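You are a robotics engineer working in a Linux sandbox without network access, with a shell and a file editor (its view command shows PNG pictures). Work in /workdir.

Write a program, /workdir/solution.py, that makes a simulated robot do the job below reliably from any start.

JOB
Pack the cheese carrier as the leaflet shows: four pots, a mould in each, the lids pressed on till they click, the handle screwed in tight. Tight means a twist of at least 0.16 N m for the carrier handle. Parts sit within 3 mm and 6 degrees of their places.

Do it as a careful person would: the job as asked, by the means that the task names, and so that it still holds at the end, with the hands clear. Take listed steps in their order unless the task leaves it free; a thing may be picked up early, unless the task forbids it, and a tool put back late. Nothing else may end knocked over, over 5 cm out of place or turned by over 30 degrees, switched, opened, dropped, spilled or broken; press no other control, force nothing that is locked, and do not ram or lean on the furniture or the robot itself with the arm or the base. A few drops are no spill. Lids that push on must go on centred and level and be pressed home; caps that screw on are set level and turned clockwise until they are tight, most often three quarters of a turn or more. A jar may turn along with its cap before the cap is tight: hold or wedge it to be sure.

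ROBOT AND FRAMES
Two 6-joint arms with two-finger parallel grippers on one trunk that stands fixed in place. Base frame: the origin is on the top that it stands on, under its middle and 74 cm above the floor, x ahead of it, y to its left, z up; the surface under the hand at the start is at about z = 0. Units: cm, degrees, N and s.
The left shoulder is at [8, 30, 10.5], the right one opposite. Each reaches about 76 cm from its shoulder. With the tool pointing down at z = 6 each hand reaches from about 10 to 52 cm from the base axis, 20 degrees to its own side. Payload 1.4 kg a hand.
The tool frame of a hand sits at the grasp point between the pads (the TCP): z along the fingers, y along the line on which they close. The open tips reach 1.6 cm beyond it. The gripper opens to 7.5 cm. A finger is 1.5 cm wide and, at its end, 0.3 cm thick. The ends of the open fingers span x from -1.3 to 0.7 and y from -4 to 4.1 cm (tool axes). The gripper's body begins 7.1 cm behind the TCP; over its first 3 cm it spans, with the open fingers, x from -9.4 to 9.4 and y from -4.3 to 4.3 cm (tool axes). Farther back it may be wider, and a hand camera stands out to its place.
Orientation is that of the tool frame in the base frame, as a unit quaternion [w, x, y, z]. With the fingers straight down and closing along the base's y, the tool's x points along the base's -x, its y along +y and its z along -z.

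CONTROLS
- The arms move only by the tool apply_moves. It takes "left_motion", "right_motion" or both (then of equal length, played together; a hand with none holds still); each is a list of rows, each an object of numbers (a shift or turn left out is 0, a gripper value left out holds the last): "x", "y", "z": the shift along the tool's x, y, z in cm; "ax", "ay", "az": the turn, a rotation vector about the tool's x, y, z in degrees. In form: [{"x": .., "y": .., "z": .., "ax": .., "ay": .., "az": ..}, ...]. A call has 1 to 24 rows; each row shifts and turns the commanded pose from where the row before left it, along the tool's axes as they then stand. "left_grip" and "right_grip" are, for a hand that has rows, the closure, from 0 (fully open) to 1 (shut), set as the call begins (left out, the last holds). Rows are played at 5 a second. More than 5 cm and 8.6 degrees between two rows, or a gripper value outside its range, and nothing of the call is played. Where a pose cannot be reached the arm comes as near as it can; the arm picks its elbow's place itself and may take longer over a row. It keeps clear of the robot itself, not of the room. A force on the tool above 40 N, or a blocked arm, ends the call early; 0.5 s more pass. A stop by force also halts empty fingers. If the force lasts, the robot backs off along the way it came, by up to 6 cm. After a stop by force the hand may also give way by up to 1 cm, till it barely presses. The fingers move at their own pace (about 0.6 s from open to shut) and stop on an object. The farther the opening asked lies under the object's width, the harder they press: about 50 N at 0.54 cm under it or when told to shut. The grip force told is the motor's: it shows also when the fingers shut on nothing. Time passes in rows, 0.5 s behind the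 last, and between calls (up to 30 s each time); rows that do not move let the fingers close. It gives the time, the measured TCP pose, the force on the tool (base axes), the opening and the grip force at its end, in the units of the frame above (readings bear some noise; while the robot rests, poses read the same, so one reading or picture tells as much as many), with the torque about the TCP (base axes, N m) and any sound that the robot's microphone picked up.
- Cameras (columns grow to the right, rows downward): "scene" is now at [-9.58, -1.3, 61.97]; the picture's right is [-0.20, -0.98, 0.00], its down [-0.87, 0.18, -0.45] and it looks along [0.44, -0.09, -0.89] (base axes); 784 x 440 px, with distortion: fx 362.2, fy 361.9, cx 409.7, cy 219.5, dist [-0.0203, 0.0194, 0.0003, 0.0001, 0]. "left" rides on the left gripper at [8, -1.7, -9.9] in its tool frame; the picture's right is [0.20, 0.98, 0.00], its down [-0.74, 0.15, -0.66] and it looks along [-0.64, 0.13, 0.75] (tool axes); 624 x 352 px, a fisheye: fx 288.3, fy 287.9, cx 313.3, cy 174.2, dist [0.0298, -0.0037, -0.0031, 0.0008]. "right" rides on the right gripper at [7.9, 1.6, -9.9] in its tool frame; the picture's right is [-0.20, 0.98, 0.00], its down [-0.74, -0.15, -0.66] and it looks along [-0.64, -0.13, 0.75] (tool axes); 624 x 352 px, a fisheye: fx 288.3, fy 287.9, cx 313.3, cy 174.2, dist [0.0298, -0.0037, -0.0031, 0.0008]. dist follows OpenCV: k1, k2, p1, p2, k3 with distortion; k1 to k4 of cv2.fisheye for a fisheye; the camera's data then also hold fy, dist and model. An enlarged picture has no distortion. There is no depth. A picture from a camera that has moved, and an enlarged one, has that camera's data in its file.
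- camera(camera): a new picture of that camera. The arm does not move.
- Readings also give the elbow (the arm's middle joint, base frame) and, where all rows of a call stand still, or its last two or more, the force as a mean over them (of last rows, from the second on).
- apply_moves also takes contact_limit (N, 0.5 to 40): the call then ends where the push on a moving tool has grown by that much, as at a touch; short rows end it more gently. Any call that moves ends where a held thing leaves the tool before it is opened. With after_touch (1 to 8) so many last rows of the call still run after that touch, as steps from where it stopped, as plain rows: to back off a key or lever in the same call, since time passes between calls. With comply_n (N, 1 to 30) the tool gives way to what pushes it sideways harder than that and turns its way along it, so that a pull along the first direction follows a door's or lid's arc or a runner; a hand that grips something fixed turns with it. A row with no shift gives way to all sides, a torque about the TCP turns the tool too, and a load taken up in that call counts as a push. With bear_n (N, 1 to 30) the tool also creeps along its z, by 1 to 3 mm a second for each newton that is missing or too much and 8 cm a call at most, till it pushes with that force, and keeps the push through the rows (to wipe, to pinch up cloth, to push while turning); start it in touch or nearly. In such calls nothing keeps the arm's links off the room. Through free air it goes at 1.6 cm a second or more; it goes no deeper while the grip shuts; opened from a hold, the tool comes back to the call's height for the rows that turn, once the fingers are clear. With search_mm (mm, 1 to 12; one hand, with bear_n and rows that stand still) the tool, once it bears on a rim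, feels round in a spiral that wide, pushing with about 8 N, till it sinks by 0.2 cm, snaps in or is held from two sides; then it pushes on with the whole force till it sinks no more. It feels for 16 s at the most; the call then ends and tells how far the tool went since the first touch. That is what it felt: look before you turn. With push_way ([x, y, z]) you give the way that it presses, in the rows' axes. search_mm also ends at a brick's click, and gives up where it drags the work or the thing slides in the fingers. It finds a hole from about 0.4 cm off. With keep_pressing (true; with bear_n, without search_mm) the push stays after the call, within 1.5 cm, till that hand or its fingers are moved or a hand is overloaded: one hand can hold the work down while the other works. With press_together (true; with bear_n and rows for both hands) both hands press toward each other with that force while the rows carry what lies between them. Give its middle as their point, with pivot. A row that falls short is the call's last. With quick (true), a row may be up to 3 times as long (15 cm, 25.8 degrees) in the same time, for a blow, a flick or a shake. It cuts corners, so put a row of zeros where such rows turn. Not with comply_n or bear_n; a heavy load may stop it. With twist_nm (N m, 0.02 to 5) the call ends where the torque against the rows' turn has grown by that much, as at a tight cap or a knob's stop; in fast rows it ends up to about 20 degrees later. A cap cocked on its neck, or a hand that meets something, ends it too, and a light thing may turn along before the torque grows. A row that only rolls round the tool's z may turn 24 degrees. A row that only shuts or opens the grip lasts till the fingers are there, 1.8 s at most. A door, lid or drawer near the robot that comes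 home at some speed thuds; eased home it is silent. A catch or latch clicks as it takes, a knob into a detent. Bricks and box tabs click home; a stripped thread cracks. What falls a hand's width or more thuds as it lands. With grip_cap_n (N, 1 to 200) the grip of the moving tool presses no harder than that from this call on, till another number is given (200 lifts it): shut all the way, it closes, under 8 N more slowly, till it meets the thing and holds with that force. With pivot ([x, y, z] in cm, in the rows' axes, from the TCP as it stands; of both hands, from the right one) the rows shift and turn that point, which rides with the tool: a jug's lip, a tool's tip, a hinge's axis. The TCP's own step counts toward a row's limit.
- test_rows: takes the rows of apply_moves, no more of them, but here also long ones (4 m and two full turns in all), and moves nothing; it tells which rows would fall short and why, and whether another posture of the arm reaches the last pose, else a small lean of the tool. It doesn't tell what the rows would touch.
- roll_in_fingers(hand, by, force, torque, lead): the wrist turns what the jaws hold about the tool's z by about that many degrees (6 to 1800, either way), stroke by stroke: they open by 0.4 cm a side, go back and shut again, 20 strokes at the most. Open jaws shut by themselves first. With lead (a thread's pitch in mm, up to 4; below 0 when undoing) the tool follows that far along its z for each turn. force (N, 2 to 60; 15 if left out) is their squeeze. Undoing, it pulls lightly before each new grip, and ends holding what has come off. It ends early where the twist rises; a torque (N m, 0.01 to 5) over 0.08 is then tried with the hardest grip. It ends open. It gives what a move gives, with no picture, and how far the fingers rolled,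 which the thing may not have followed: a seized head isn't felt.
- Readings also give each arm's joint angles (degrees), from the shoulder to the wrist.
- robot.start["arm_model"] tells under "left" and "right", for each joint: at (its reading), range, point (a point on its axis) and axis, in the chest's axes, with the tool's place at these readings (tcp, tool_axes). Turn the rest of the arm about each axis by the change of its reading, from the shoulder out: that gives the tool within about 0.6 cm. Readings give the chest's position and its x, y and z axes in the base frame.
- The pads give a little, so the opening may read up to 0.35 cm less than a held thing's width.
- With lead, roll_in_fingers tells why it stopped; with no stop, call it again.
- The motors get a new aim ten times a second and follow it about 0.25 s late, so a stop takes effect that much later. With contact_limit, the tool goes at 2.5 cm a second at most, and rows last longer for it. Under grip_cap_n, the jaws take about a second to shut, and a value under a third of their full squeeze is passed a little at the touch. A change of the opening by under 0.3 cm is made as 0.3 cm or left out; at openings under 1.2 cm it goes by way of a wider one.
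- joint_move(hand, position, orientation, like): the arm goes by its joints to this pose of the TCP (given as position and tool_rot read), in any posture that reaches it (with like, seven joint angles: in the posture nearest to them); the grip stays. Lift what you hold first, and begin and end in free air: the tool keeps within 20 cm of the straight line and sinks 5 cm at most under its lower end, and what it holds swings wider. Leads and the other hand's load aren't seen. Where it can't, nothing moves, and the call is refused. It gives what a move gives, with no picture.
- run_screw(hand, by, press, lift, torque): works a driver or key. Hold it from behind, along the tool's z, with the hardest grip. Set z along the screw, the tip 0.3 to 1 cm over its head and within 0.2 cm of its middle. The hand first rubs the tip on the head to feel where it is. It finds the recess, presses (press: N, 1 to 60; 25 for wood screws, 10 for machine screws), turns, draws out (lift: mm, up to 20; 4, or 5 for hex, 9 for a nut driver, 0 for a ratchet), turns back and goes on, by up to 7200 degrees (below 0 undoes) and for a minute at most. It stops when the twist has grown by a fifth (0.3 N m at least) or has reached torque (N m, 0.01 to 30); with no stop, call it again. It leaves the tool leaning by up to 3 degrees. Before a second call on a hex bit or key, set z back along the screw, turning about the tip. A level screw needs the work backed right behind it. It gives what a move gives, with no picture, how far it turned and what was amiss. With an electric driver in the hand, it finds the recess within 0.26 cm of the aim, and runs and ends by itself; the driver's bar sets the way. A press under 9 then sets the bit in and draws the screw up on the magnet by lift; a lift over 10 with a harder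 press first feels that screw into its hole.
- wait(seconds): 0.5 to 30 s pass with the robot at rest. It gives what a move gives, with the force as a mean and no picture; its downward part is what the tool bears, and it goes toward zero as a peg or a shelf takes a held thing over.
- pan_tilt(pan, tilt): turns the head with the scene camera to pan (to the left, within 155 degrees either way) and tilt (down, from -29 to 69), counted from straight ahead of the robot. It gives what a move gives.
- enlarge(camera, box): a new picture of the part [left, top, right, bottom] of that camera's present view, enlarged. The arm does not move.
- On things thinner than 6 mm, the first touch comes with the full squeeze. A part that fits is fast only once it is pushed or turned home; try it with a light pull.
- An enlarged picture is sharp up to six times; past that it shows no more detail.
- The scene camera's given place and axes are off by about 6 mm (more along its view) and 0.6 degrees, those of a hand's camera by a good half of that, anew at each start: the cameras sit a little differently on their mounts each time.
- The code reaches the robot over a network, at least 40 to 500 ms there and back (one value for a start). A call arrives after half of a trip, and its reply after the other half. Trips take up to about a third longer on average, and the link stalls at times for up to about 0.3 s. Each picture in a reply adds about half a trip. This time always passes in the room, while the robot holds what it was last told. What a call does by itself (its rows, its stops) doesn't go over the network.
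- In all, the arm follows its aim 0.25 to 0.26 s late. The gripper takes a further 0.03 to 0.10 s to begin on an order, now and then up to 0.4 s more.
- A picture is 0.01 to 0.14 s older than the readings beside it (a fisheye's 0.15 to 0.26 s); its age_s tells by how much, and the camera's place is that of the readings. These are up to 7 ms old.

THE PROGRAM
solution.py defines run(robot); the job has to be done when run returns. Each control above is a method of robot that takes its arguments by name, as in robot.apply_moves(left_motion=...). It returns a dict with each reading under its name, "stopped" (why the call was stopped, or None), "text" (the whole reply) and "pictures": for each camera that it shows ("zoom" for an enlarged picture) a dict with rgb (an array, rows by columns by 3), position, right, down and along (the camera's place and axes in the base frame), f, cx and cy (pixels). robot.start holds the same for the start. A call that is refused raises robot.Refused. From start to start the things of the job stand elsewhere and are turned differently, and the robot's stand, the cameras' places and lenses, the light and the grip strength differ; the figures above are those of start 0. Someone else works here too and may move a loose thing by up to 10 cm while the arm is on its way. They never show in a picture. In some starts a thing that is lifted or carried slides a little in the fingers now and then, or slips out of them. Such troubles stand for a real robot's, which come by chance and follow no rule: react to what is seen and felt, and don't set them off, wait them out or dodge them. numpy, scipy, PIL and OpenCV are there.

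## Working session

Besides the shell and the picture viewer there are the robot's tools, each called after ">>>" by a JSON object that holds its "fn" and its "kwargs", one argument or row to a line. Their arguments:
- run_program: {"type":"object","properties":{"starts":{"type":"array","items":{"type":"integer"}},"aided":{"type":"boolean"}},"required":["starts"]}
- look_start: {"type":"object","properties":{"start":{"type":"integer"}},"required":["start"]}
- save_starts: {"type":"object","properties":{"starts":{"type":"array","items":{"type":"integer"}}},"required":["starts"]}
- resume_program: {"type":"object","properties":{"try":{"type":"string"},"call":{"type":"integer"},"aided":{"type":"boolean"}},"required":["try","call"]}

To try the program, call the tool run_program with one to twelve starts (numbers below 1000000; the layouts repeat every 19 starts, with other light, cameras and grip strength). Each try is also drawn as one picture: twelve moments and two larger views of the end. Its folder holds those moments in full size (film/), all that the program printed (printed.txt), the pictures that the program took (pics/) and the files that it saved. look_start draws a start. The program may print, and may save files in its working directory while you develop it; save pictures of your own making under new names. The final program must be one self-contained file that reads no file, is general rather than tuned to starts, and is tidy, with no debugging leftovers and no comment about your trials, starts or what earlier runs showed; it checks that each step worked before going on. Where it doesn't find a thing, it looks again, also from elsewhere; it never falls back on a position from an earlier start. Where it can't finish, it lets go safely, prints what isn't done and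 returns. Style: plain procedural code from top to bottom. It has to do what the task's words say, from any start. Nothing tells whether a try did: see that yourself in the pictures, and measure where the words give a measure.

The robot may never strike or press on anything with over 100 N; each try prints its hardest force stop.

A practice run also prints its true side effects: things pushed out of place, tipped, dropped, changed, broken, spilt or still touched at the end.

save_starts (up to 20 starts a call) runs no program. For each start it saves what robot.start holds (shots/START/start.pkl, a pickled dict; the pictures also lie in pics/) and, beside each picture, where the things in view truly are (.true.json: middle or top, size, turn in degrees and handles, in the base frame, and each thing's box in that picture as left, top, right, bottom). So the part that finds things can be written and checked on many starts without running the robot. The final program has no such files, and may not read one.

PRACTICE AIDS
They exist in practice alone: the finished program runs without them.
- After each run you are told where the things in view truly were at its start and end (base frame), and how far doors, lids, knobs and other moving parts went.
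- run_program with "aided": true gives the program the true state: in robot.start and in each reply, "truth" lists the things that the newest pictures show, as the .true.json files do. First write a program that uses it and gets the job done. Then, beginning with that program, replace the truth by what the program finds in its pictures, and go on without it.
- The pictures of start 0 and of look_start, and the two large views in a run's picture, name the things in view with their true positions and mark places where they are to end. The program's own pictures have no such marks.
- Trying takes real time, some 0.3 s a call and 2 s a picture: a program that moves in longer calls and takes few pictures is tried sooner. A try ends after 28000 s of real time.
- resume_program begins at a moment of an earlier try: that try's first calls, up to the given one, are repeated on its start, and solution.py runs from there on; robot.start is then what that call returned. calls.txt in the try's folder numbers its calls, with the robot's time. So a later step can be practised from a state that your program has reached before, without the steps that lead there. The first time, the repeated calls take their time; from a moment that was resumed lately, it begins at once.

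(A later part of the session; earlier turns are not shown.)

View /workdir/runs/012_start38/film.png

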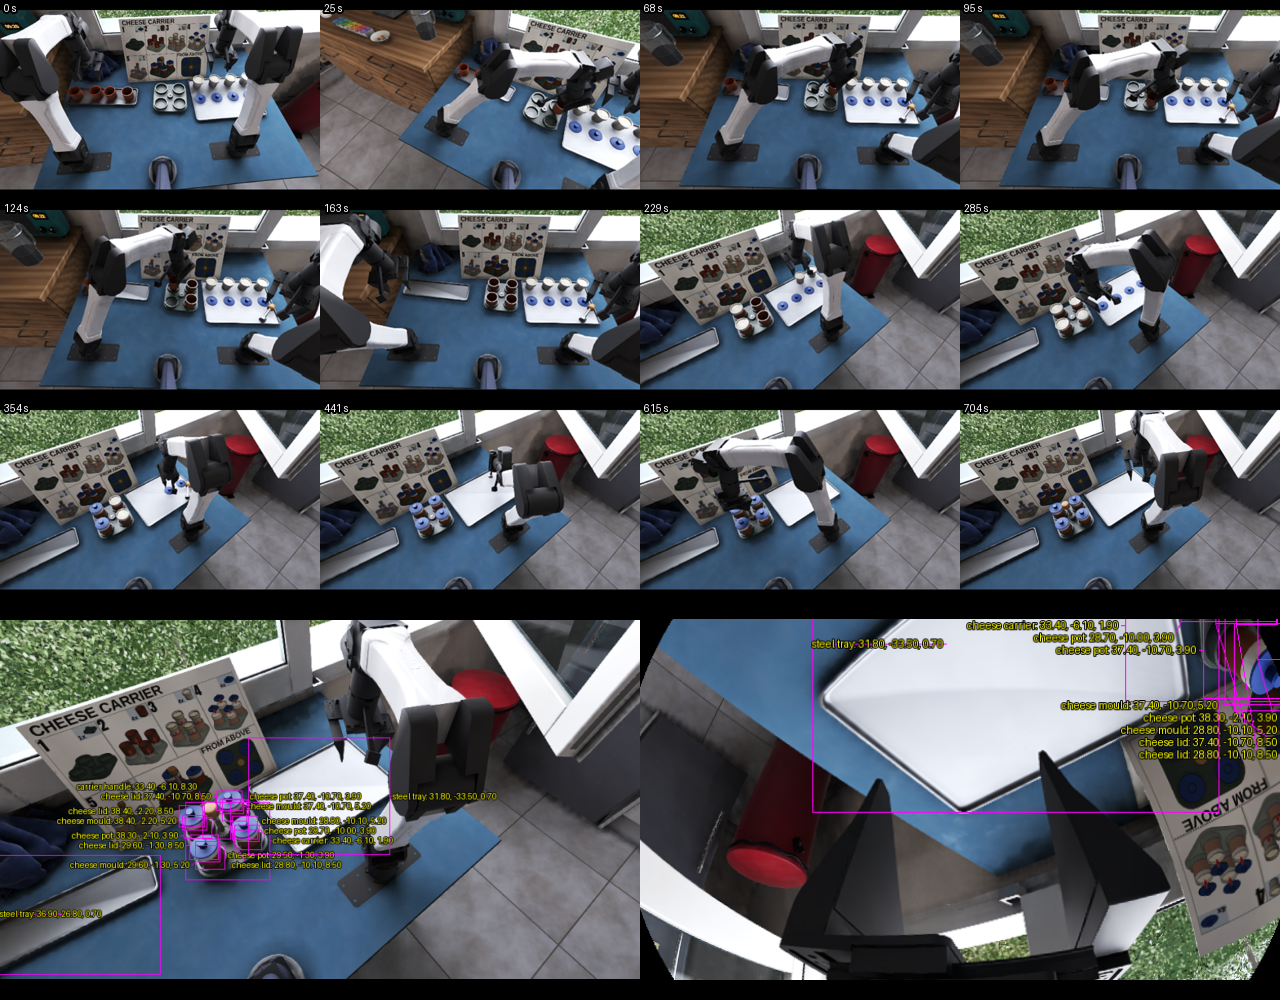

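```bash
cd /workdir; grep -n -E "Trouble|CHECK|PLAN|RIGHTING|STOP|head offset" runs/012_start21/printed.txt | cut -c1-250; echo; grep -n -E "Trouble|CHECK|PLAN|RIGHTING|STOP|head offset" runs/012_start32/printed.txt | cut -c1-250; echo;  grep -n -E "Trouble|CHECK|PLAN|RIGHTING|STOP|head offset|HANDLE|STROKE" runs/012_start38/printed.txt | cut -c1-250
```

```text
2:    head offset 1.53 0.94
9:    PLAN pot 1 [38.64 -1.72  0.99] 40 -44.18 -56.57
39:    CHECK pot [-0.04 -0.09 -0.04] [-0.2   0.26]
45:    PLAN pot 3 [38.88  6.97  0.81] 30 -35.01 -65.05
94:Trouble: the pot does not go into its place
111:    PLAN pot 3 [39.13  6.64  0.82] 30 -35.19 -65.11
163:Trouble: the pot does not go into its place
180:    PLAN pot 3 [39.27  6.61  0.82] 30 -35.1 -65.15
215:#131 t=153.2 w=336  left_motion=4 contact_limit=10 -> [29.26, -20.23, 6.3] F [1.4, -0.9, 1.4] T [0.04, 0.07, -0.02] w 5.17 30.6 STOP stopped in row 4 (left hand): the force on the tool changed by as much as was asked; the commanded pose now lies 
221:    CHECK pot [ 0.01 -0.02  0.02] [0.01 0.21]
227:    PLAN pot 0 [37.53 15.33  0.81] 25 -24.94 -52.43
258:    CHECK pot [-0.02  0.06  0.06] [-0.18 -0.05]
263:Trouble: the pot is no longer where it was seen
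270:    PLAN pot 2 [39.28 16.37  0.83] 15 -22.25 -60.17
297:    CHECK pot [-0.08 -0.01  0.03] [-0.05 -0.02]
308:    PLAN mould 0 [ 39.73 -30.9    0.85] 15 -1.52 28.74
337:    CHECK mould [ 0.04 -0.1   0.07] [0.12 0.73]
343:    PLAN mould 1 [ 39.67 -39.46   0.86] 15 -15.68 17.23
372:    CHECK mould [-0.08 -0.17  0.19] [-1.16  0.88]
378:    PLAN mould 2 [ 39.65 -47.76   0.92] 15 -27.81 38.12
404:    CHECK mould [-0.02 -0.16 -0.06] [-0.53  0.46]
429:    RIGHTING mould [ 30.3  -18.63   5.78] [-0.01 -1.   -0.02] -90.52 -30 [ 39.79 -30.82   0.89] [0. 0. 1.] 28.62 [ 0.77  0.42 -0.49]
432:Trouble: the mould is no longer where it was seen
440:    RIGHTING mould [ 30.69 -18.49   3.21] [-0.01 -1.    0.01] -90.76 -30 [ 39.79 -30.82   0.89] [0. 0. 1.] -1.38 [ 0.86 -0.02 -0.51]
443:#264 t=347.7 w=692  right_motion=7 contact_limit=12 -> [31.01, -22.94, 4.14] F [0.7, 0.4, -0.4] T [0.02, -0.02, 0.0] w 6.99 0.0 STOP stopped in row 7 (right hand): the force on the tool changed by as much as was asked; the commanded pose now lies
445:Trouble: the fingers met something beside the mould
453:Trouble: the mould lies where the hand can't right it
461:Trouble: the mould lies where the hand can't right it
469:Trouble: the mould lies where the hand can't right it
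477:Trouble: the mould lies where the hand can't right it
485:Trouble: the mould lies where the hand can't right it
493:Trouble: the mould lies where the hand can't right it
501:Trouble: the mould lies where the hand can't right it

2:    head offset -0.37 0.94
9:    PLAN pot 1 [36.7  22.26  0.79] 15 -14.15 -44.29
18:#14 t=22.9 w=46  left_motion=11 -> [36.73, 7.55, 8.38] F [2.0, -1.5, -0.1] T [-0.05, -0.01, -0.03] w 0.0 26.6 STOP stopped in row 8 (left hand): the held thing left the tool; the commanded pose is now the measured one 
19:Trouble: the pot slipped out of the fingers
29:Trouble: the carrier is no longer where it was seen
36:    head offset -0.44 0.92
41:    PLAN pot 1 [38.25 11.18  0.47] 15 -30.26 -54.26
67:    CHECK pot [-0.02 -0.01  0.04] [ 0.04 -0.06]
73:    PLAN pot 3 [36.68 31.05  0.88] 15 1.96 -67.55
101:    CHECK pot [-0.07  0.01  0.07] [0.2  0.01]
107:    PLAN pot 0 [36.48 39.66  0.84] 15 17.58 -47.2
136:    CHECK pot [0.01 0.04 0.04] [-0.07  0.05]
141:    PLAN pot 2 [36.15 48.31  0.95] 15 31.25 -59.01
168:    CHECK pot [-0.09 -0.    0.04] [-0.08 -0.  ]
179:    PLAN mould 0 [ 39.47 -10.66   0.84] 15 30.01 58.97
206:    CHECK mould [ 0.09 -0.17  0.04] [0.2  0.68]
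212:    PLAN mould 2 [ 39.61 -19.3    0.8 ] 15 17.66 70.35
240:    CHECK mould [ 0.04 -0.23 -0.05] [-0.4   0.76]
246:    PLAN mould 1 [ 39.73 -27.66   0.79] 15 3.97 52.61
271:    CHECK mould [ 0.04 -0.19  0.26] [-0.34  1.14]
277:    PLAN mould 3 [ 39.79 -36.21   0.85] 15 -10.41 65.37
304:    CHECK mould [-0.04 -0.26  0.05] [-0.49  0.22]
310:    PLAN lid 0 [ 30.91 -10.72   0.87] 15 37.73 58.85
344:    CHECK lid [-0.02  0.08  0.29] [-1.3   1.26]
349:    PLAN lid 2 [ 31.08 -19.16   0.87] 15 23.37 69.94
382:    CHECK lid [-0.09 -0.07  0.07] [-0.05  0.98]
387:Trouble: the lid is no longer where it was seen
396:    PLAN lid 1 [ 31.15 -27.56   0.86] 15 5.53 52.79
429:    CHECK lid [ 0.06 -0.01  0.15] [-0.57  0.96]
434:Trouble: the lid is no longer where it was seen
443:Trouble: the lid is no longer where it was seen
462:Trouble: the lid is no longer where it was seen
469:    RIGHTING lid [ 53.17 -14.61  -0.38] [ 0.29 -0.25 -0.92] -40.7 10 [ 38.95 -35.96   3.6 ] [ 0.85 -0.15 -0.5 ] -10.25 [ 0.72 -0.13 -0.68]
470:#280 t=396.1 w=811  right_motion=12 right_grip=0.05 -> [45.34, -8.89, 12.1] F [-1.1, 2.1, 2.9] T [0.08, -0.34, 0.13] w 7.1 0.1 STOP stopped in row 12 (right hand): the force on the tool passed its limit at 46 N (the readings are from after the st
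471:Trouble: a move was cut short (stopped in row 12 (right hand): the force on the tool passed its limit at 46 N (the readings are from after the stop); the commanded pose is now the measured one)
475:Trouble: the right arm fell short
479:Trouble: the right arm fell short
483:Trouble: the right arm fell short
487:Trouble: the right arm fell short

2:    head offset -0.52 0.94
9:    PLAN pot 1 [35.5  14.93  0.89] 25 -27.06 -54.41
24:Trouble: the carrier is no longer where it was seen
40:    head offset -0.53 0.94
45:    PLAN pot 1 [35.82 14.64  1.02] 25 -27.25 -54.44
73:    CHECK pot [-0.01  0.    0.05] [0.21 0.49]
79:    PLAN pot 3 [36.45 22.79  1.  ] 15 -43.32 -59.82
106:    CHECK pot [0.03 0.05 0.05] [0.05 0.1 ]
112:    PLAN pot 0 [37.43 29.41  1.05] 15 -1.05 -43.51
136:    CHECK pot [-0.12 -0.02  0.07] [-0.28 -0.16]
142:    PLAN pot 2 [38.26 38.93  1.14] 15 15.5 -52.44
172:    CHECK pot [-0.02  0.07  0.08] [ 0.09 -0.17]
183:    PLAN mould 0 [ 39.72 -21.04   0.73] 15 14.91 42.93
211:    CHECK mould [-0.06 -0.2   0.13] [-0.99  0.8 ]
217:    PLAN mould 2 [ 39.73 -29.14   0.88] 15 1.48 48.89
247:    CHECK mould [ 0.03  0.01 -0.01] [-0.38  0.01]
253:    PLAN mould 1 [ 39.88 -37.2    0.87] 15 3.01 30.08
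279:    CHECK mould [-0.17  0.05  0.22] [-1.06  0.28]
285:    PLAN mould 3 [ 40.02 -45.34   1.04] 15 -24.27 39.46
312:    CHECK mould [-0.06 -0.17  0.14] [-0.59  0.32]
320:    PLAN lid 0 [ 31.11 -21.03   0.94] 15 19.7 40.75
356:    CHECK lid [-0.01 -0.13  0.17] [-1.7  -0.15]
361:    PLAN lid 2 [ 31.15 -29.05   0.99] 15 2.2 48.97
394:    CHECK lid [ 0.05 -0.05  0.03] [-1.   0.8]
399:    PLAN lid 1 [ 31.36 -37.02   1.03] 15 -15.47 29.81
433:    CHECK lid [-0.15  0.26  0.23] [-1.21  1.  ]
438:    PLAN lid 3 [ 31.7  -44.94   1.06] 15 -30.16 39.24
473:    CHECK lid [-0.04 -0.04  0.16] [-1.2   0.15]
477:    RIGHTING handle [ 21.47 -40.99   2.18] [ 0.77 -0.64  0.03] -39.89 -15 [ 40.02 -45.5    0.71] [0. 0. 1.] -24.49 [ 0.87 -0.4  -0.28]
513:Trouble: the handle is no longer where it was seen
522:    PLAN handle 4 [ 40.77 -44.38   0.73] 15 -22.47 95.59
549:    HANDLE [-0.04  0.03  0.53] [-1.16  0.2 ] 0.84 carrier [34.04 -6.83  0.01] -1.75
558:    HANDLE [-0.04 -0.04  0.64] [-1.2   0.12] 0.86 carrier [33.98 -6.73 -0.02] -1.5
563:    STROKE 0 False [-0.31 -0.03  0.  ]
568:    HANDLE [-0.04  0.01  0.48] [-1.32  0.29] 0.85 carrier [34.   -6.81 -0.  ] -1.71
573:    STROKE 1 False [-0.05  0.03  0.04]
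578:    HANDLE [-0.05  0.02  0.44] [-1.34  0.29] 0.84 carrier [34.04 -6.83  0.01] -1.75
583:    STROKE 2 False [-0.25  0.09  0.05]
588:    HANDLE [-0.04  0.06  0.32] [-1.38  0.5 ] 0.86 carrier [34.01 -6.82  0.01] -1.74
593:    STROKE 3 False [-0.37  0.13  0.01]
598:    HANDLE [-0.04  0.02  0.36] [-1.42  0.27] 0.86 carrier [33.97 -6.8   0.01] -1.65
602:    STROKE 4 False [-0.13  0.01  0.04]
607:    HANDLE [-0.03  0.01  0.33] [-1.25  0.39] 0.85 carrier [33.9  -6.76  0.  ] -1.67
613:    STROKE 5 False [-0.24  0.03  0.02]
618:    HANDLE [-0.05  0.06  0.2 ] [-1.44  0.42] 0.84 carrier [34.05 -6.84  0.03] -1.6
623:    STROKE 6 False [-0.03  0.01  0.03]
628:    HANDLE [-0.04 -0.    0.26] [-1.3   0.34] 0.84 carrier [33.94 -6.77  0.  ] -1.65
633:    STROKE 7 False [ 0.08 -0.14 -0.02]
638:    HANDLE [-0.03  0.03  0.16] [-1.3   0.32] 0.82 carrier [33.93 -6.73  0.02] -1.59
643:    STROKE 8 False [ 0.   -0.01  0.04]
648:    HANDLE [-0.05  0.05  0.08] [-1.2   0.42] 0.83 carrier [33.97 -6.77  0.04] -1.61
653:    STROKE 9 False [-0.14 -0.06  0.06]
658:    HANDLE [-0.04  0.01  0.12] [-1.12  0.25] 0.84 carrier [33.98 -6.78  0.01] -1.72
662:#402 t=670.2 w=1482  right_motion=16 twist_nm=0.15 -> [33.41, -6.93, 12.59] F [-0.5, 0.5, -0.9] T [-0.05, -0.02, -0.09] w 2.87 32.5 STOP stopped in row 16 (right hand): the torque grew by the amount asked; the commanded pose is now the measured o
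663:    STROKE 10 True [-0.05 -0.02 -0.09]
668:    HANDLE [-0.03  0.01  0.07] [-1.17  0.31] 0.83 carrier [33.98 -6.81  0.03] -1.7
688:    CHECK handle [-0.07 -0.03  0.14] [-0.99  0.25]
```

```bash
cd /workdir; sed -n 40,116p runs/012_start21/printed.txt | cut -c1-230
```

```text
SAVED pot 26
#27 t=37.0 w=83  left_motion=13 left_grip=0.0 -> [36.79, 7.57, 9.57] F [-3.1, 1.5, -1.4] T [0.03, -0.05, 0.01] w 7.5 0.1  
    tips [-0.14  0.54  0.26] 0.87
    v28 loose_pot [37.37 15.21  0.84] [ 0.02 -0.    1.  ] fit 0.96/161; [38.74  6.95  0.78] [0.02 0.   1.  ] fit 0.87/162
    level [ 0.11 -0.91  0.  ] skew [1.83 2.47 0.18] q [35. 33. 69. 76. 88. -1.] at [38.74  6.95  0.78]
    PLAN pot 3 [38.88  6.97  0.81] 30 -35.01 -65.05
#29 t=39.7 w=89  left_motion=7 left_grip=0.07 -> [38.74, 7.05, 8.47] F [0.0, -1.0, -0.2] T [0.01, 0.01, -0.02] w 6.99 0.2  
    v30 sight [38.97  7.    1.18] [-0.01 -0.    1.  ] fit 0.90/163
    level [-0.25  0.69 -0.  ] skew [ 2.25  1.96 -0.12] q [ 34.  10. 107.  32.  87.  -1.] at [38.97  7.    1.18]
#31 t=41.8 w=94  left_motion=4 contact_limit=12 -> [38.82, 7.0, 5.56] F [0.8, -0.1, 0.8] T [0.01, 0.0, 0.02] w 6.99 0.0  
#32 t=42.6 w=95  left_motion=1 -> [38.74, 7.0, 5.37] F [-1.3, 0.5, -0.3] T [-0.03, 0.03, -0.04] w 6.99 0.0  
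    grasp error [-0.02 -0.05 -0.07] [1.98 0.04 3.69]
#33 t=44.1 w=98  left_motion=1 left_grip=1.0 grip_cap_n=35 -> [38.78, 7.06, 5.29] F [-0.4, 0.9, -0.6] T [-0.04, -0.01, -0.05] w 5.19 30.2  
#34 t=48.2 w=108  left_motion=16 -> [29.26, -19.9, 9.58] F [2.7, -5.4, 0.4] T [0.03, 0.03, 0.05] w 5.19 30.6  
    level [-0.1  -0.26  0.  ] skew [ 2.05  2.13 -0.02] q [64. 48. 47. 54. 88. -0.] at [ 33.73 -16.14   0.71]
    v35 seat [ 29.15 -19.71   5.44] [ 0.02 -0.02  1.  ] fit 0.86/114; [ 33.77 -16.16   0.72] [-0. -0.  1.] fit 0.81/425
    below off [-0.    0.01  0.02] 0.87
#36 t=49.8 w=113  left_motion=1 -> [29.28, -20.49, 8.5] F [3.1, -4.9, -0.1] T [0.0, 0.02, -0.04] w 5.19 30.5  
    level [0.29 0.27 0.  ] skew [ 2.43  2.03 -0.08] q [65. 47. 51. 49. 88. -0.] at [ 33.78 -16.2    0.99]
    v37 seat [ 29.24 -20.39   4.35] [ 0.01 -0.01  1.  ] fit 0.86/115; [ 33.75 -16.16   0.99] [0. 0. 1.] fit 0.78/419
    below off [-0.02  0.03  0.05] 0.84
    hover error [-0.01  0.04 -0.48] [ 0.56 -0.63]
#38 t=51.3 w=120  left_motion=1 -> [29.21, -20.52, 8.44] F [1.2, -1.6, -0.7] T [0.06, 0.03, 0.01] w 5.19 30.4  
    mouth error [-0.04 -0.04 -0.04]
#39 t=52.7 w=123  left_motion=4 contact_limit=10 -> [29.22, -20.4, 7.66] F [0.3, 0.3, 4.6] T [-0.04, 0.04, -0.01] w 5.19 30.0  
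    seat error [-0.03  0.08  1.18]
#40 t=53.5 w=125  left_motion=1 -> [29.26, -20.45, 8.37] F [-2.2, 4.1, -2.3] T [-0.04, 0.03, 0.02] w 5.19 30.1  
#41 t=54.3 w=127  left_motion=1 -> [29.27, -20.51, 9.11] F [-0.8, 1.6, -2.6] T [-0.01, -0.05, -0.03] w 5.19 30.8  
    level [-0.27 -0.13 -0.  ] skew [ 2.13  2.03 -0.08] q [65. 46. 52. 48. 88. -0.] at [ 33.79 -16.09   0.86]
    v42 seat [ 29.28 -20.48   4.97] [-0.    0.01  1.  ] fit 0.85/116; [ 33.81 -16.13   0.85] [-0. -0.  1.] fit 0.77/441
    below off [-0.02  0.03  0.05] 0.85
    hover error [-0.03 -0.07  0.27] [-0.21  0.47]
#43 t=56.0 w=132  left_motion=1 -> [29.26, -20.51, 8.39] F [-2.6, 4.7, -2.8] T [-0.01, -0.02, -0.03] w 5.19 30.6  
#44 t=56.8 w=134  left_motion=1 -> [29.37, -20.47, 7.98] F [1.0, -1.6, 0.2] T [0.06, 0.05, 0.01] w 5.19 29.9  
#45 t=57.8 w=136  left_motion=1 -> [29.21, -20.47, 8.16] F [-2.7, 3.5, -2.4] T [-0.05, 0.01, 0.0] w 5.19 30.5  
#46 t=58.6 w=137  left_motion=1 -> [29.48, -20.44, 8.2] F [-0.7, 1.8, -2.1] T [0.0, -0.02, 0.04] w 5.19 30.8  
    mouth error [ 0.17  0.03 -0.14]
#47 t=60.0 w=140  left_motion=4 contact_limit=10 -> [29.21, -20.42, 7.6] F [-1.4, 3.3, 3.1] T [0.02, 0.04, -0.02] w 5.19 30.5  
    seat error [-0.1   0.05  1.26]
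#48 t=61.0 w=142  left_motion=1 -> [29.16, -20.42, 8.15] F [-2.7, 5.6, -2.1] T [-0.04, -0.03, 0.02] w 5.19 30.7  
#49 t=61.8 w=144  left_motion=1 -> [29.38, -20.62, 9.06] F [-1.9, 1.3, -1.3] T [0.02, -0.01, -0.01] w 5.19 30.1  
#50 t=62.6 w=145  left_motion=1 -> [29.38, -20.55, 8.97] F [-0.5, -0.1, -0.9] T [0.0, -0.01, 0.01] w 5.19 30.1  
    level [ 0.03 -0.02  0.  ] skew [ 2.15  2.06 -0.06] q [65. 46. 51. 49. 88. -0.] at [ 33.87 -16.12   0.85]
    v51 seat [ 29.35 -20.49   4.84] [0. 0. 1.] fit 0.86/115; [ 33.87 -16.11   0.85] [0. 0. 1.] fit 0.78/436
    below off [-0.01  0.01  0.02] 0.82
    hover error [-0.04 -0.08  0.16] [0.02 0.19]
#52 t=64.0 w=151  left_motion=1 -> [29.23, -20.3, 7.7] F [2.4, -4.1, 0.3] T [-0.02, 0.02, 0.02] w 5.19 30.3  
#53 t=64.8 w=154  left_motion=1 -> [29.37, -20.56, 8.53] F [1.3, -2.4, -1.0] T [0.0, 0.03, -0.01] w 5.19 30.8  
#54 t=65.6 w=155  left_motion=1 -> [29.54, -20.53, 8.45] F [0.4, -1.6, 0.3] T [-0.01, 0.03, 0.0] w 5.19 30.1  
#55 t=66.5 w=157  left_motion=1 -> [29.35, -20.33, 7.86] F [-3.2, 5.1, -1.3] T [-0.06, -0.03, 0.02] w 5.19 30.2  
    mouth error [-0.07  0.15 -0.45]
#56 t=67.8 w=159  left_motion=3 contact_limit=10 -> [29.48, -20.48, 7.75] F [-0.8, 0.3, 6.3] T [0.05, 0.0, 0.01] w 5.19 29.9  
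    seat error [0.06 0.   1.44]
#57 t=68.6 w=161  left_motion=1 -> [29.47, -20.34, 7.85] F [-0.5, 2.5, -0.5] T [-0.01, 0.0, 0.02] w 5.19 30.6  
Trouble: the pot does not go into its place
SAVED trouble 57
#58 t=72.2 w=168  left_motion=15 -> [39.02, 6.57, 8.51] F [-0.4, 0.0, -0.7] T [0.05, 0.0, 0.0] w 5.19 30.4  
    v59 held [39.04  6.58  4.33] [0. 0. 1.] fit 0.85/115
#60 t=73.3 w=173  left_motion=1 -> [38.8, 6.93, 6.82] F [-0.1, -1.5, 0.8] T [0.0, 0.07, 0.03] w 5.19 30.2  
#61 t=74.5 w=175  left_motion=3 -> [38.79, 6.92, 6.83] F [-0.7, 0.4, 0.1] T [-0.02, 0.0, -0.01] w 5.19 30.5  
    mean force [-0.22 -0.02 -0.04]
#62 t=76.1 w=178  left_motion=5 contact_limit=7 -> [39.0, 6.81, 5.35] F [-0.6, -1.0, 1.3] T [0.06, 0.06, 0.03] w 5.19 30.0  
#63 t=77.3 w=180  left_motion=3 -> [39.0, 6.81, 5.35] F [-0.1, -1.0, 2.6] T [0.05, 0.1, 0.06] w 5.19 30.5  
    mean force [-0.67 -0.07  2.46]
    put down error [ 0.14 -0.14 -0.01]
#64 t=78.3 w=182  left_motion=1 left_grip=0.08 grip_cap_n=200 -> [39.05, 6.79, 5.17] F [0.0, -0.6, 1.5] T [-0.01, 0.02, -0.01] w 6.89 0.1  
#65 t=79.7 w=184  left_motion=4 -> [38.34, 7.32, 7.89] F [-0.5, 0.4, 0.1] T [-0.05, 0.0, -0.04] w 6.89 0.1  
#66 t=81.7 w=186  left_motion=7 left_grip=0.0 -> [36.79, 8.38, 10.06] F [0.6, -0.7, -0.1] T [0.01, -0.02, 0.02] w 7.48 0.0  
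    tips [-0.18  0.59  0.29] 0.87
    v67 loose_pot [37.36 15.14  0.88] [ 0.01 -0.    1.  ] fit 0.96/161; [39.06  6.59  0.81] [0.01 0.   1.  ] fit 0.87/162; [36.57 21.47  0.31] [0.03 0.02 1.  ] fit 0.29/86
    level [ 0.27 -0.4   0.  ] skew [ 1.96  2.51 -0.06] q [34. 31. 70. 76. 88. -1.] at [39.06  6.59  0.81]
    PLAN pot 3 [39.13  6.64  0.82] 30 -35.19 -65.11
#68 t=84.3 w=192  left_motion=7 left_grip=0.07 -> [39.14, 6.7, 8.08] F [0.6, -0.2, 1.2] T [0.02, -0.02, 0.01] w 6.97 0.0  
    v69 sight [39.23  6.73  1.19] [-0.01 -0.    1.  ] fit 0.88/163
    level [-0.28  0.54 -0.  ] skew [ 2.25  2.05 -0.32] q [ 34.  11. 105.  32.  87.  -1.] at [39.23  6.73  1.19]
#70 t=86.5 w=198  left_motion=4 contact_limit=12 -> [39.04, 6.89, 5.7] F [-0.3, 0.3, 0.0] T [0.0, 0.04, 0.02] w 6.97 0.1  
#71 t=87.5 w=199  left_motion=1 -> [38.96, 6.82, 5.35] F [-2.1, 2.7, -1.2] T [-0.06, 0.02, -0.01] w 6.97 0.0  
```

```bash
cd /workdir; sed -n 258,308p runs/012_start21/printed.txt | cut -c1-330; sed -n 404,432p runs/012_start21/printed.txt | cut -c1-430; cat dev/sheet.py; cat dev/dv.py
```

```text
    CHECK pot [-0.02  0.06  0.06] [-0.18 -0.05]
SAVED pot 153
#154 t=183.0 w=395  left_motion=13 left_grip=0.0 -> [36.32, 24.28, 9.62] F [-0.6, 0.5, 0.1] T [-0.01, 0.01, 0.07] w 7.48 0.0  
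    v155 loose_pot [39.21 16.67  0.8 ] [ 0.01 -0.    1.  ] fit 0.82/88
    v155 inspect [36.34 23.15  2.48] [0.   0.02 1.  ] fit 0.27/157
Trouble: the pot is no longer where it was seen
SAVED trouble 155
#156 t=184.2 w=398  left_motion=1 left_grip=0.0 grip_cap_n=200 -> [36.32, 24.27, 9.62] F [-0.7, -0.5, -0.8] T [-0.02, -0.03, 0.03] w 7.48 0.0  
#157 t=185.6 w=400  left_motion=4 -> [36.33, 24.29, 13.18] F [-0.7, 0.9, 0.0] T [0.01, 0.0, -0.03] w 7.48 0.0  
#158 t=187.3 w=402  left_motion=5 left_grip=0.0 -> [37.06, 17.71, 9.62] F [1.5, -0.8, 1.1] T [0.01, 0.02, 0.02] w 7.48 0.0  
    v159 loose_pot [39.21 16.42  0.8 ] [ 0.01 -0.    1.  ] fit 0.90/162
    level [-0.26 -0.5  -0.01] skew [ 1.61  2.34 -0.41] q [20. 21. 86. 71. 88. -1.] at [39.21 16.42  0.8 ]
    PLAN pot 2 [39.28 16.37  0.83] 15 -22.25 -60.17
#160 t=189.3 w=407  left_motion=5 left_grip=0.07 -> [39.16, 16.4, 8.1] F [2.0, -0.8, -0.4] T [0.0, 0.02, 0.02] w 6.97 0.0  
    v161 sight [39.26 16.31  0.94] [-0.01 -0.    1.  ] fit 0.92/162
    level [-0.04  0.33  0.  ] skew [ 1.9   2.19 -0.45] q [21. 14. 98. 52. 88. -1.] at [39.26 16.31  0.94]
#162 t=191.4 w=411  left_motion=4 contact_limit=12 -> [39.17, 16.26, 5.48] F [0.7, -0.2, 1.1] T [0.01, 0.06, 0.0] w 6.97 0.0  
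#163 t=192.2 w=412  left_motion=1 -> [39.06, 16.32, 5.25] F [-0.3, -0.6, -0.3] T [-0.01, 0.0, -0.01] w 6.97 0.0  
    grasp error [-0.09 -0.01  0.02] [0.99 0.05 4.19]
#164 t=193.6 w=415  left_motion=1 left_grip=1.0 grip_cap_n=35 -> [39.0, 16.46, 4.91] F [-2.6, 0.8, -0.2] T [-0.07, -0.11, 0.05] w 5.23 30.7  
#165 t=197.0 w=421  left_motion=14 -> [29.68, -11.43, 10.07] F [-1.6, 2.7, -2.7] T [-0.03, 0.0, 0.04] w 5.23 30.3  
    level [ 0.33 -0.24  0.01] skew [ 2.06  2.55 -0.35] q [60. 43. 51. 69. 88. -1.] at [ 33.68 -16.15   0.61]
    v166 seat [ 29.78 -11.54   6.18] [-0.01 -0.01  1.  ] fit 0.93/111; [ 33.72 -16.09   0.6 ] [ 0. -0.  1.] fit 0.80/459
    below off [-0.01  0.    0.  ] 0.8
#167 t=198.6 w=426  left_motion=2 -> [29.37, -11.44, 7.71] F [1.4, -1.9, -0.6] T [0.02, -0.03, 0.02] w 5.23 30.8  
#168 t=199.4 w=428  left_motion=1 -> [29.32, -11.49, 8.06] F [-1.2, 1.1, -1.9] T [-0.01, -0.03, 0.01] w 5.23 30.5  
    level [ 0.07 -0.05  0.  ] skew [ 2.1   2.63 -0.33] q [60. 42. 57. 64. 88. -1.] at [ 33.71 -16.14   0.6 ]
    v169 seat [ 29.38 -11.6    4.19] [ 0. -0.  1.] fit 0.94/111; [ 33.72 -16.13   0.6 ] [ 0. -0.  1.] fit 0.81/490
    below off [-0.01  0.    0.  ] 0.89
    hover error [-0.01  0.08 -0.21] [ 0.11 -0.05]
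#170 t=200.8 w=434  left_motion=1 -> [29.37, -11.54, 8.05] F [2.1, -3.8, -0.1] T [0.05, 0.02, 0.03] w 5.23 30.4  
#171 t=201.7 w=435  left_motion=1 -> [29.37, -11.55, 7.79] F [0.8, 0.7, -0.2] T [0.0, -0.03, -0.01] w 5.23 30.3  
    mouth error [0.05 0.02 0.02]
#172 t=203.1 w=439  left_motion=4 contact_limit=10 -> [29.2, -11.49, 5.93] F [1.8, -0.9, 2.8] T [0.02, 0.06, 0.02] w 5.23 30.9  
    seat error [-0.12  0.08  0.16]
#173 t=204.1 w=440  left_motion=1 left_grip=0.08 grip_cap_n=200 -> [29.27, -11.68, 5.96] F [1.0, -1.2, 0.5] T [0.02, -0.02, -0.01] w 6.93 0.1  
#174 t=205.4 w=442  left_motion=4 -> [29.09, -11.42, 9.42] F [-0.3, 0.9, -0.2] T [-0.02, 0.0, -0.04] w 6.93 0.0  
    level [-0.04  0.13 -0.  ] skew [ 2.13  2.5  -0.36] q [60. 41. 56. 65. 88. -0.] at [ 33.75 -16.12   0.61]
    v175 check [ 29.32 -11.68   2.03] [-0. -0.  1.] fit 0.95/128; [ 33.73 -16.13   0.6 ] [-0.  0.  1.] fit 0.82/667
    CHECK pot [-0.08 -0.01  0.03] [-0.05 -0.02]
SAVED pot 175
#176 t=209.8 w=449  left_motion=15 left_grip=0.0 -> [24.85, 23.98, 16.88] F [-1.0, -0.9, 0.2] T [0.05, 0.03, -0.03] w 7.5 0.0  
#177 t=212.2 w=452  right_motion=9 right_grip=0.0 -> [21.31, -42.86, 16.92] F [-1.0, -0.2, -0.5] T [-0.02, -0.04, -0.01] w 7.5 0.1  
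    v179 loose_mould [ 39.4  -31.37   0.84] [-0.    0.01  1.  ] fit 0.92/183; [ 39.84 -39.94   0.44] [-0.    0.01  1.  ] fit 0.89/185; [ 40.18 -48.56   0.18] [-0.01  0.02  1.  ] fit 0.86/185; [ 42.17 -61.62  -0.04] [-0.02 -0.01  1.  ] fit 0.43/141; [ 11.08 -33.58   0.36] [ 0.03 -0.04  1.  ] fit 0.37/181; [ 40.04 -55.92   0.35] [
    v179 loose_lid [ 30.82 -31.32   1.13] [-0.01  0.01  1.  ] fit 0.91/155; [ 30.87 -39.61   1.17] [-0.01  0.01  1.  ] fit 0.88/153; [ 48.74 -28.22   0.43] [-0.02 -0.    1.  ] fit 0.37/150; [ 48.84 -34.     0.4 ] [0.01 0.   1.  ] fit 0.31/146
    v179 loose_handle [  2.79 -55.43   1.63] [0.17 0.99 0.02] fit 0.69/149; [ 43.78 -32.22   1.71] [0.99 0.15 0.05] fit 0.33/138
#180 t=217.9 w=460  right_motion=10 right_grip=0.0 -> [36.89, -31.34, 9.6] F [-1.1, 0.3, 0.4] T [-0.02, 0.0, 0.01] w 7.5 0.1  
    tips [ 0.32  0.16 -0.03] 0.9
    v181 loose_mould [ 39.7  -31.14   0.83] [0.   0.03 1.  ] fit 0.91/173; [ 39.56 -39.51   0.99] [0.01 0.03 1.  ] fit 0.69/99; [ 34.02 -45.93   0.35] [-0.   -0.01  1.  ] fit 0.18/124; [ 42.54 -35.74   0.99] [0.03 0.06 1.  ] fit 0.20/141; [ 38.41 -44.19   0.14] [ 0.01 -0.03  1.  ] fit 0.20/183
    level [ 1.53 -0.25 -0.  ] skew [-0.19  1.54  0.02] q [-2. 18. 91. 71. 90.  1.] at [ 39.7  -31.14   0.83]
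    PLAN mould 0 [ 39.73 -30.9    0.85] 15 -1.52 28.74
    CHECK mould [-0.02 -0.16 -0.06] [-0.53  0.46]
SAVED mould 236
#237 t=288.4 w=590  right_motion=13 right_grip=0.0 -> [21.27, -42.71, 17.08] F [0.5, -0.4, -1.3] T [-0.01, 0.0, -0.02] w 7.5 0.0  
    v239 loose_mould [ 11.01 -33.53   0.41] [ 0.02 -0.04  1.  ] fit 0.34/178; [ 40.45 -55.79   0.39] [-0.02 -0.01  1.  ] fit 0.34/186; [ 37.64 -17.02   0.39] [ 0. -0.  1.] fit 0.25/124; [ 36.48 -56.2    0.36] [ 0.02 -0.02  1.  ] fit 0.31/187; [ 51.72 -19.6    0.43] [-0.01 -0.01  1.  ] fit 0.21/114; [  6.73 -35.5    0.4 ] [0.01 0.01 1.  ] fit 0.22/176
    v239 loose_lid [ 30.9  -39.63   1.12] [-0.    0.01  1.  ] fit 0.84/152; [ 30.88 -31.36   1.04] [-0.01  0.01  1.  ] fit 0.81/155; [ 49.28 -28.31  -0.22] [-0.03 -0.03  1.  ] fit 0.48/149; [ 49.35 -32.76   0.41] [ 0. -0.  1.] fit 0.33/149
#240 t=292.7 w=597  right_motion=10 right_grip=0.0 -> [23.36, -20.07, 17.2] F [0.5, 0.0, 0.3] T [-0.01, 0.01, 0.03] w 7.5 0.0  
    v242 loose_mould [ 40.03 -56.77   0.41] [-0.01  0.01  1.  ] fit 0.37/186; [ 34.7  -53.19   0.39] [-0.01 -0.02  1.  ] fit 0.33/185; [ 43.52 -32.92   0.39] [-0. -0.  1.] fit 0.29/186; [ 26.38 -63.01   0.46] [-0.01  0.01  1.  ] fit 0.28/186; [  7.22 -31.87   0.39] [0. 0. 1.] fit 0.24/162; [  5.25 -65.73   0.36] [ 0.01 -0.02  1.  ] fit 0.26/185
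    v242 loose_lid [ 25.15 -48.25   1.17] [-0.01  0.01  1.  ] fit 0.91/151; [ 31.54 -56.8    0.49] [-0.    0.01  1.  ] fit 0.84/148; [ 30.8  -31.31   1.16] [-0.01  0.01  1.  ] fit 0.83/155; [ 31.34 -39.99   0.56] [ 0.02 -0.    1.  ] fit 0.58/151
#243 t=299.3 w=605  right_motion=21 right_grip=0.0 -> [6.37, -50.23, 17.19] F [0.4, -0.2, -0.1] T [-0.03, 0.03, 0.02] w 7.5 0.0  
    v245 loose_mould [ 51.57 -19.54   0.44] [-0.01 -0.02  1.  ] fit 0.22/114; [  5.39 -35.75   0.43] [0.   0.01 1.  ] fit 0.24/175; [ 30.38 -39.77   0.38] [-0.   -0.02  1.  ] fit 0.24/185
#246 t=306.2 w=615  right_motion=24 right_grip=0.0 -> [16.63, -13.2, 16.95] F [-0.1, -0.5, 0.1] T [0.0, 0.01, 0.01] w 7.5 0.0  
#247 t=307.2 w=616  right_motion=2 right_grip=0.0 -> [16.09, -12.88, 16.88] F [1.4, 0.9, 0.4] T [-0.03, 0.02, -0.01] w 7.5 0.0  
    v249 loose_mould [ 27.85 -19.67   0.4 ] [ 0.01 -0.03  1.  ] fit 0.36/144; [ 26.45 -55.8    0.37] [-0.   -0.01  1.  ] fit 0.28/186; [  6.73 -33.18   0.43] [-0.01  0.01  1.  ] fit 0.24/166; [ 24.77 -66.62   0.46] [-0.01  0.01  1.  ] fit 0.26/186; [ 16.88 -49.57   0.46] [-0.02  0.01  1.  ] fit 0.25/183; [  2.9  -50.91   0.35] [-0.01  0.04  1.  ] fit 0.24/181
#250 t=310.3 w=621  right_motion=5 right_grip=0.0 -> [25.09, -6.78, 17.02] F [-0.5, -0.4, -1.4] T [-0.03, -0.03, 0.0] w 7.5 0.1  
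    tips [ 0.35  0.15 -0.1 ] 0.9
    v251 loose_mould [43.24 -0.19  0.28] [-0. -0.  1.] fit 0.38/106; [ 43.01 -16.26   0.32] [ 0.   -0.02  1.  ] fit 0.36/98; [ 37.69 -16.15   0.58] [ 0.01 -0.02  1.  ] fit 0.29/100; [35.77 -4.04  1.13] [-0.06 -0.04  1.  ] fit 0.34/150; [ 33.79 -16.13   0.49] [-0.01 -0.01  1.  ] fit 0.24/111; [ 27.47 -16.65   0.78] [-0.02  0.04  1.  ] fit 0.21/137
    v251 fallen_mould [42.31 -2.45  9.74] [-0.69 -0.   -0.73] fit 0.87/101; [33.67 -0.17  3.57] [0.68 0.01 0.73] fit 0.64/192; [ 37.53 -19.87   4.05] [0.06 0.03 1.  ] fit 0.63/174; [33.76  5.    3.48] [ 0.69 -0.01  0.72] fit 0.62/194; [ 50.2  -16.19   7.84] [-0.27 -0.96  0.09] fit 0.59/193; [33.53 -3.88  3.72] [ 0.69 -0.    0.73] fit 0.66/126
#252 t=318.3 w=638  right_motion=8 right_grip=0.0 -> [35.53, -24.94, 16.98] F [-0.9, 0.0, 0.3] T [0.01, 0.01, 0.0] w 7.5 0.0  
    tips [ 0.38  0.16 -0.1 ] 0.66
    v253 loose_mould [ 59.85 -22.32   0.27] [ 0.01 -0.02  1.  ] fit 0.37/187; [ 25.74 -29.7   -0.04] [0.   0.04 1.  ] fit 0.25/108; [ 56.32 -17.95   0.27] [-0.   -0.01  1.  ] fit 0.29/186; [ 38.45 -29.41   0.45] [-0.01 -0.02  1.  ] fit 0.27/170
    v253 fallen_mould [ 60.63 -29.14  11.13] [-0.51 -0.02 -0.86] fit 0.73/195; [ 38.57 -12.77   3.61] [-0.02  0.09  1.  ] fit 0.74/172; [ 47.42 -16.54   8.9 ] [ 0.16 -0.99  0.02] fit 0.73/166; [ 37.56 -20.66   3.84] [0.09 0.02 1.  ] fit 0.71/159; [53.13 -9.04  2.81] [-0.43  0.84  0.33] fit 0.79/135; [ 55.99 -22.49   4.9 ] [0.37 0.   0.93] fit 0.64/193
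#254 t=327.9 w=657  right_motion=5 right_grip=0.0 -> [27.61, -22.47, 14.74] F [0.7, -1.6, 0.1] T [0.02, 0.0, 0.02] w 7.5 0.1  
    level [-0.04  0.5  -0.  ] skew [ 0.5   0.19 -1.23] q [ 19.  -4. 103.  76.  90.   1.] at [ 34.46 -15.7    0.1 ]
    v255 loose_mould [ 41.14 -25.17   0.42] [0.03 0.03 1.  ] fit 0.22/107; [ 27.13 -16.55   0.41] [0.02 0.03 1.  ] fit 0.21/131; [ 21.62 -28.54   0.47] [0.01 0.04 1.  ] fit 0.18/135
    v255 inspect [ 30.3  -18.63   5.78] [-0.01 -1.   -0.02] fit 0.61/129
    RIGHTING mould [ 30.3  -18.63   5.78] [-0.01 -1.   -0.02] -90.52 -30 [ 39.79 -30.82   0.89] [0. 0. 1.] 28.62 [ 0.77  0.42 -0.49]
#256 t=332.7 w=665  right_motion=16 right_grip=0.07 -> [30.18, -23.16, 10.63] F [2.5, -0.4, 0.5] T [-0.04, 0.03, 0.03] w 6.99 0.0  
    v257 sight [ 31.7  -18.23   4.38] [-0.01 -1.    0.07] fit 0.48/85
Trouble: the mould is no longer where it was seen
import sys,cv2,numpy as np,os
out=sys.argv[1]; cols=int(sys.argv[2]); W=int(sys.argv[3]); fs=sys.argv[4:]
ims=[]
for f in fs:
    im=cv2.imread(f); s=W/im.shape[1]; im=cv2.resize(im,None,fx=s,fy=s,interpolation=cv2.INTER_AREA)[:, :W]
    cv2.putText(im,os.path.basename(f)[:-4],(4,16),0,0.5,(0,255,255),1); ims.append(im)
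rows=[]
for k in range(0,len(ims),cols):
    H=max(i.shape[0] for i in ims[k:k+cols]); r=np.zeros((H,W*cols,3),np.uint8)
    for j,i in enumerate(ims[k:k+cols]): r[:i.shape[0],j*W:j*W+i.shape[1]]=i
    rows.append(r)
cv2.imwrite(out,np.vstack(rows))
import json,sys
import numpy as np, cv2
np.set_printoptions(precision=2,suppress=True,linewidth=200)
def load(path,C=None):
    c=json.load(open(path.replace('.png','.json')))
    for k in('position','right','down','along','dist'):
        if k in c: c[k]=np.array(c[k],float)
    c['rgb']=cv2.imread(path)[:,:,::-1].copy()
    if C: C.find_edges(c)
    return c
def show(C,view,items,scale=2,edges=False,others=()):
    im=view['rgb'].copy()
    if 'clear' in view: im[~view['clear']]=im[~view['clear']]//2+np.array([0,60,0],np.uint8)
    im=cv2.resize(im,None,fx=scale,fy=scale,interpolation=cv2.INTER_CUBIC)
    if edges:
        for u,v in (view['edges']+.5)*scale-.5: im[min(int(round(v)),im.shape[0]-1),min(int(round(u)),im.shape[1]-1)]=(0,255,0)
    cols=[(255,255,0),(255,0,255),(0,255,255),(255,128,0)]
    for i,it in enumerate(items):
        P,_=C.outline(view,it,[o for o in list(items)+list(others) if o is not it])
        for u,v in (C.project(view,P@it['R'].T+it['p'])+.5)*scale-.5:
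            if abs(u)<1e4 and abs(v)<1e4: cv2.circle(im,(int(round(u)),int(round(v))),1,cols[i%4],-1)
    return im[:,:,::-1].copy()
def tilt(it): return np.degrees(np.arcsin(it['R'][:2,2]))
import pickle
def loadv(path,C):
    d=pickle.load(open(path,'rb')); v=d['view']; v['rgb']=cv2.imdecode(d['png'],1)
    v['clear']=np.unpackbits(d['clear'])[:v['rgb'].shape[0]*v['rgb'].shape[1]].reshape(v['rgb'].shape[:2]).astype(bool)
    C.find_edges(v); return v,d['items'],d['others']
```

```bash
cd /workdir/runs/012_start21; python ../../dev/sheet.py /tmp/a.png 2 780 v179_loose_mould.jpg v242_loose_mould.jpg v239_loose_mould.jpg v251_fallen_mould.jpg v253_fallen_mould.jpg v037_seat.jpg
```

```text
(no output)
```

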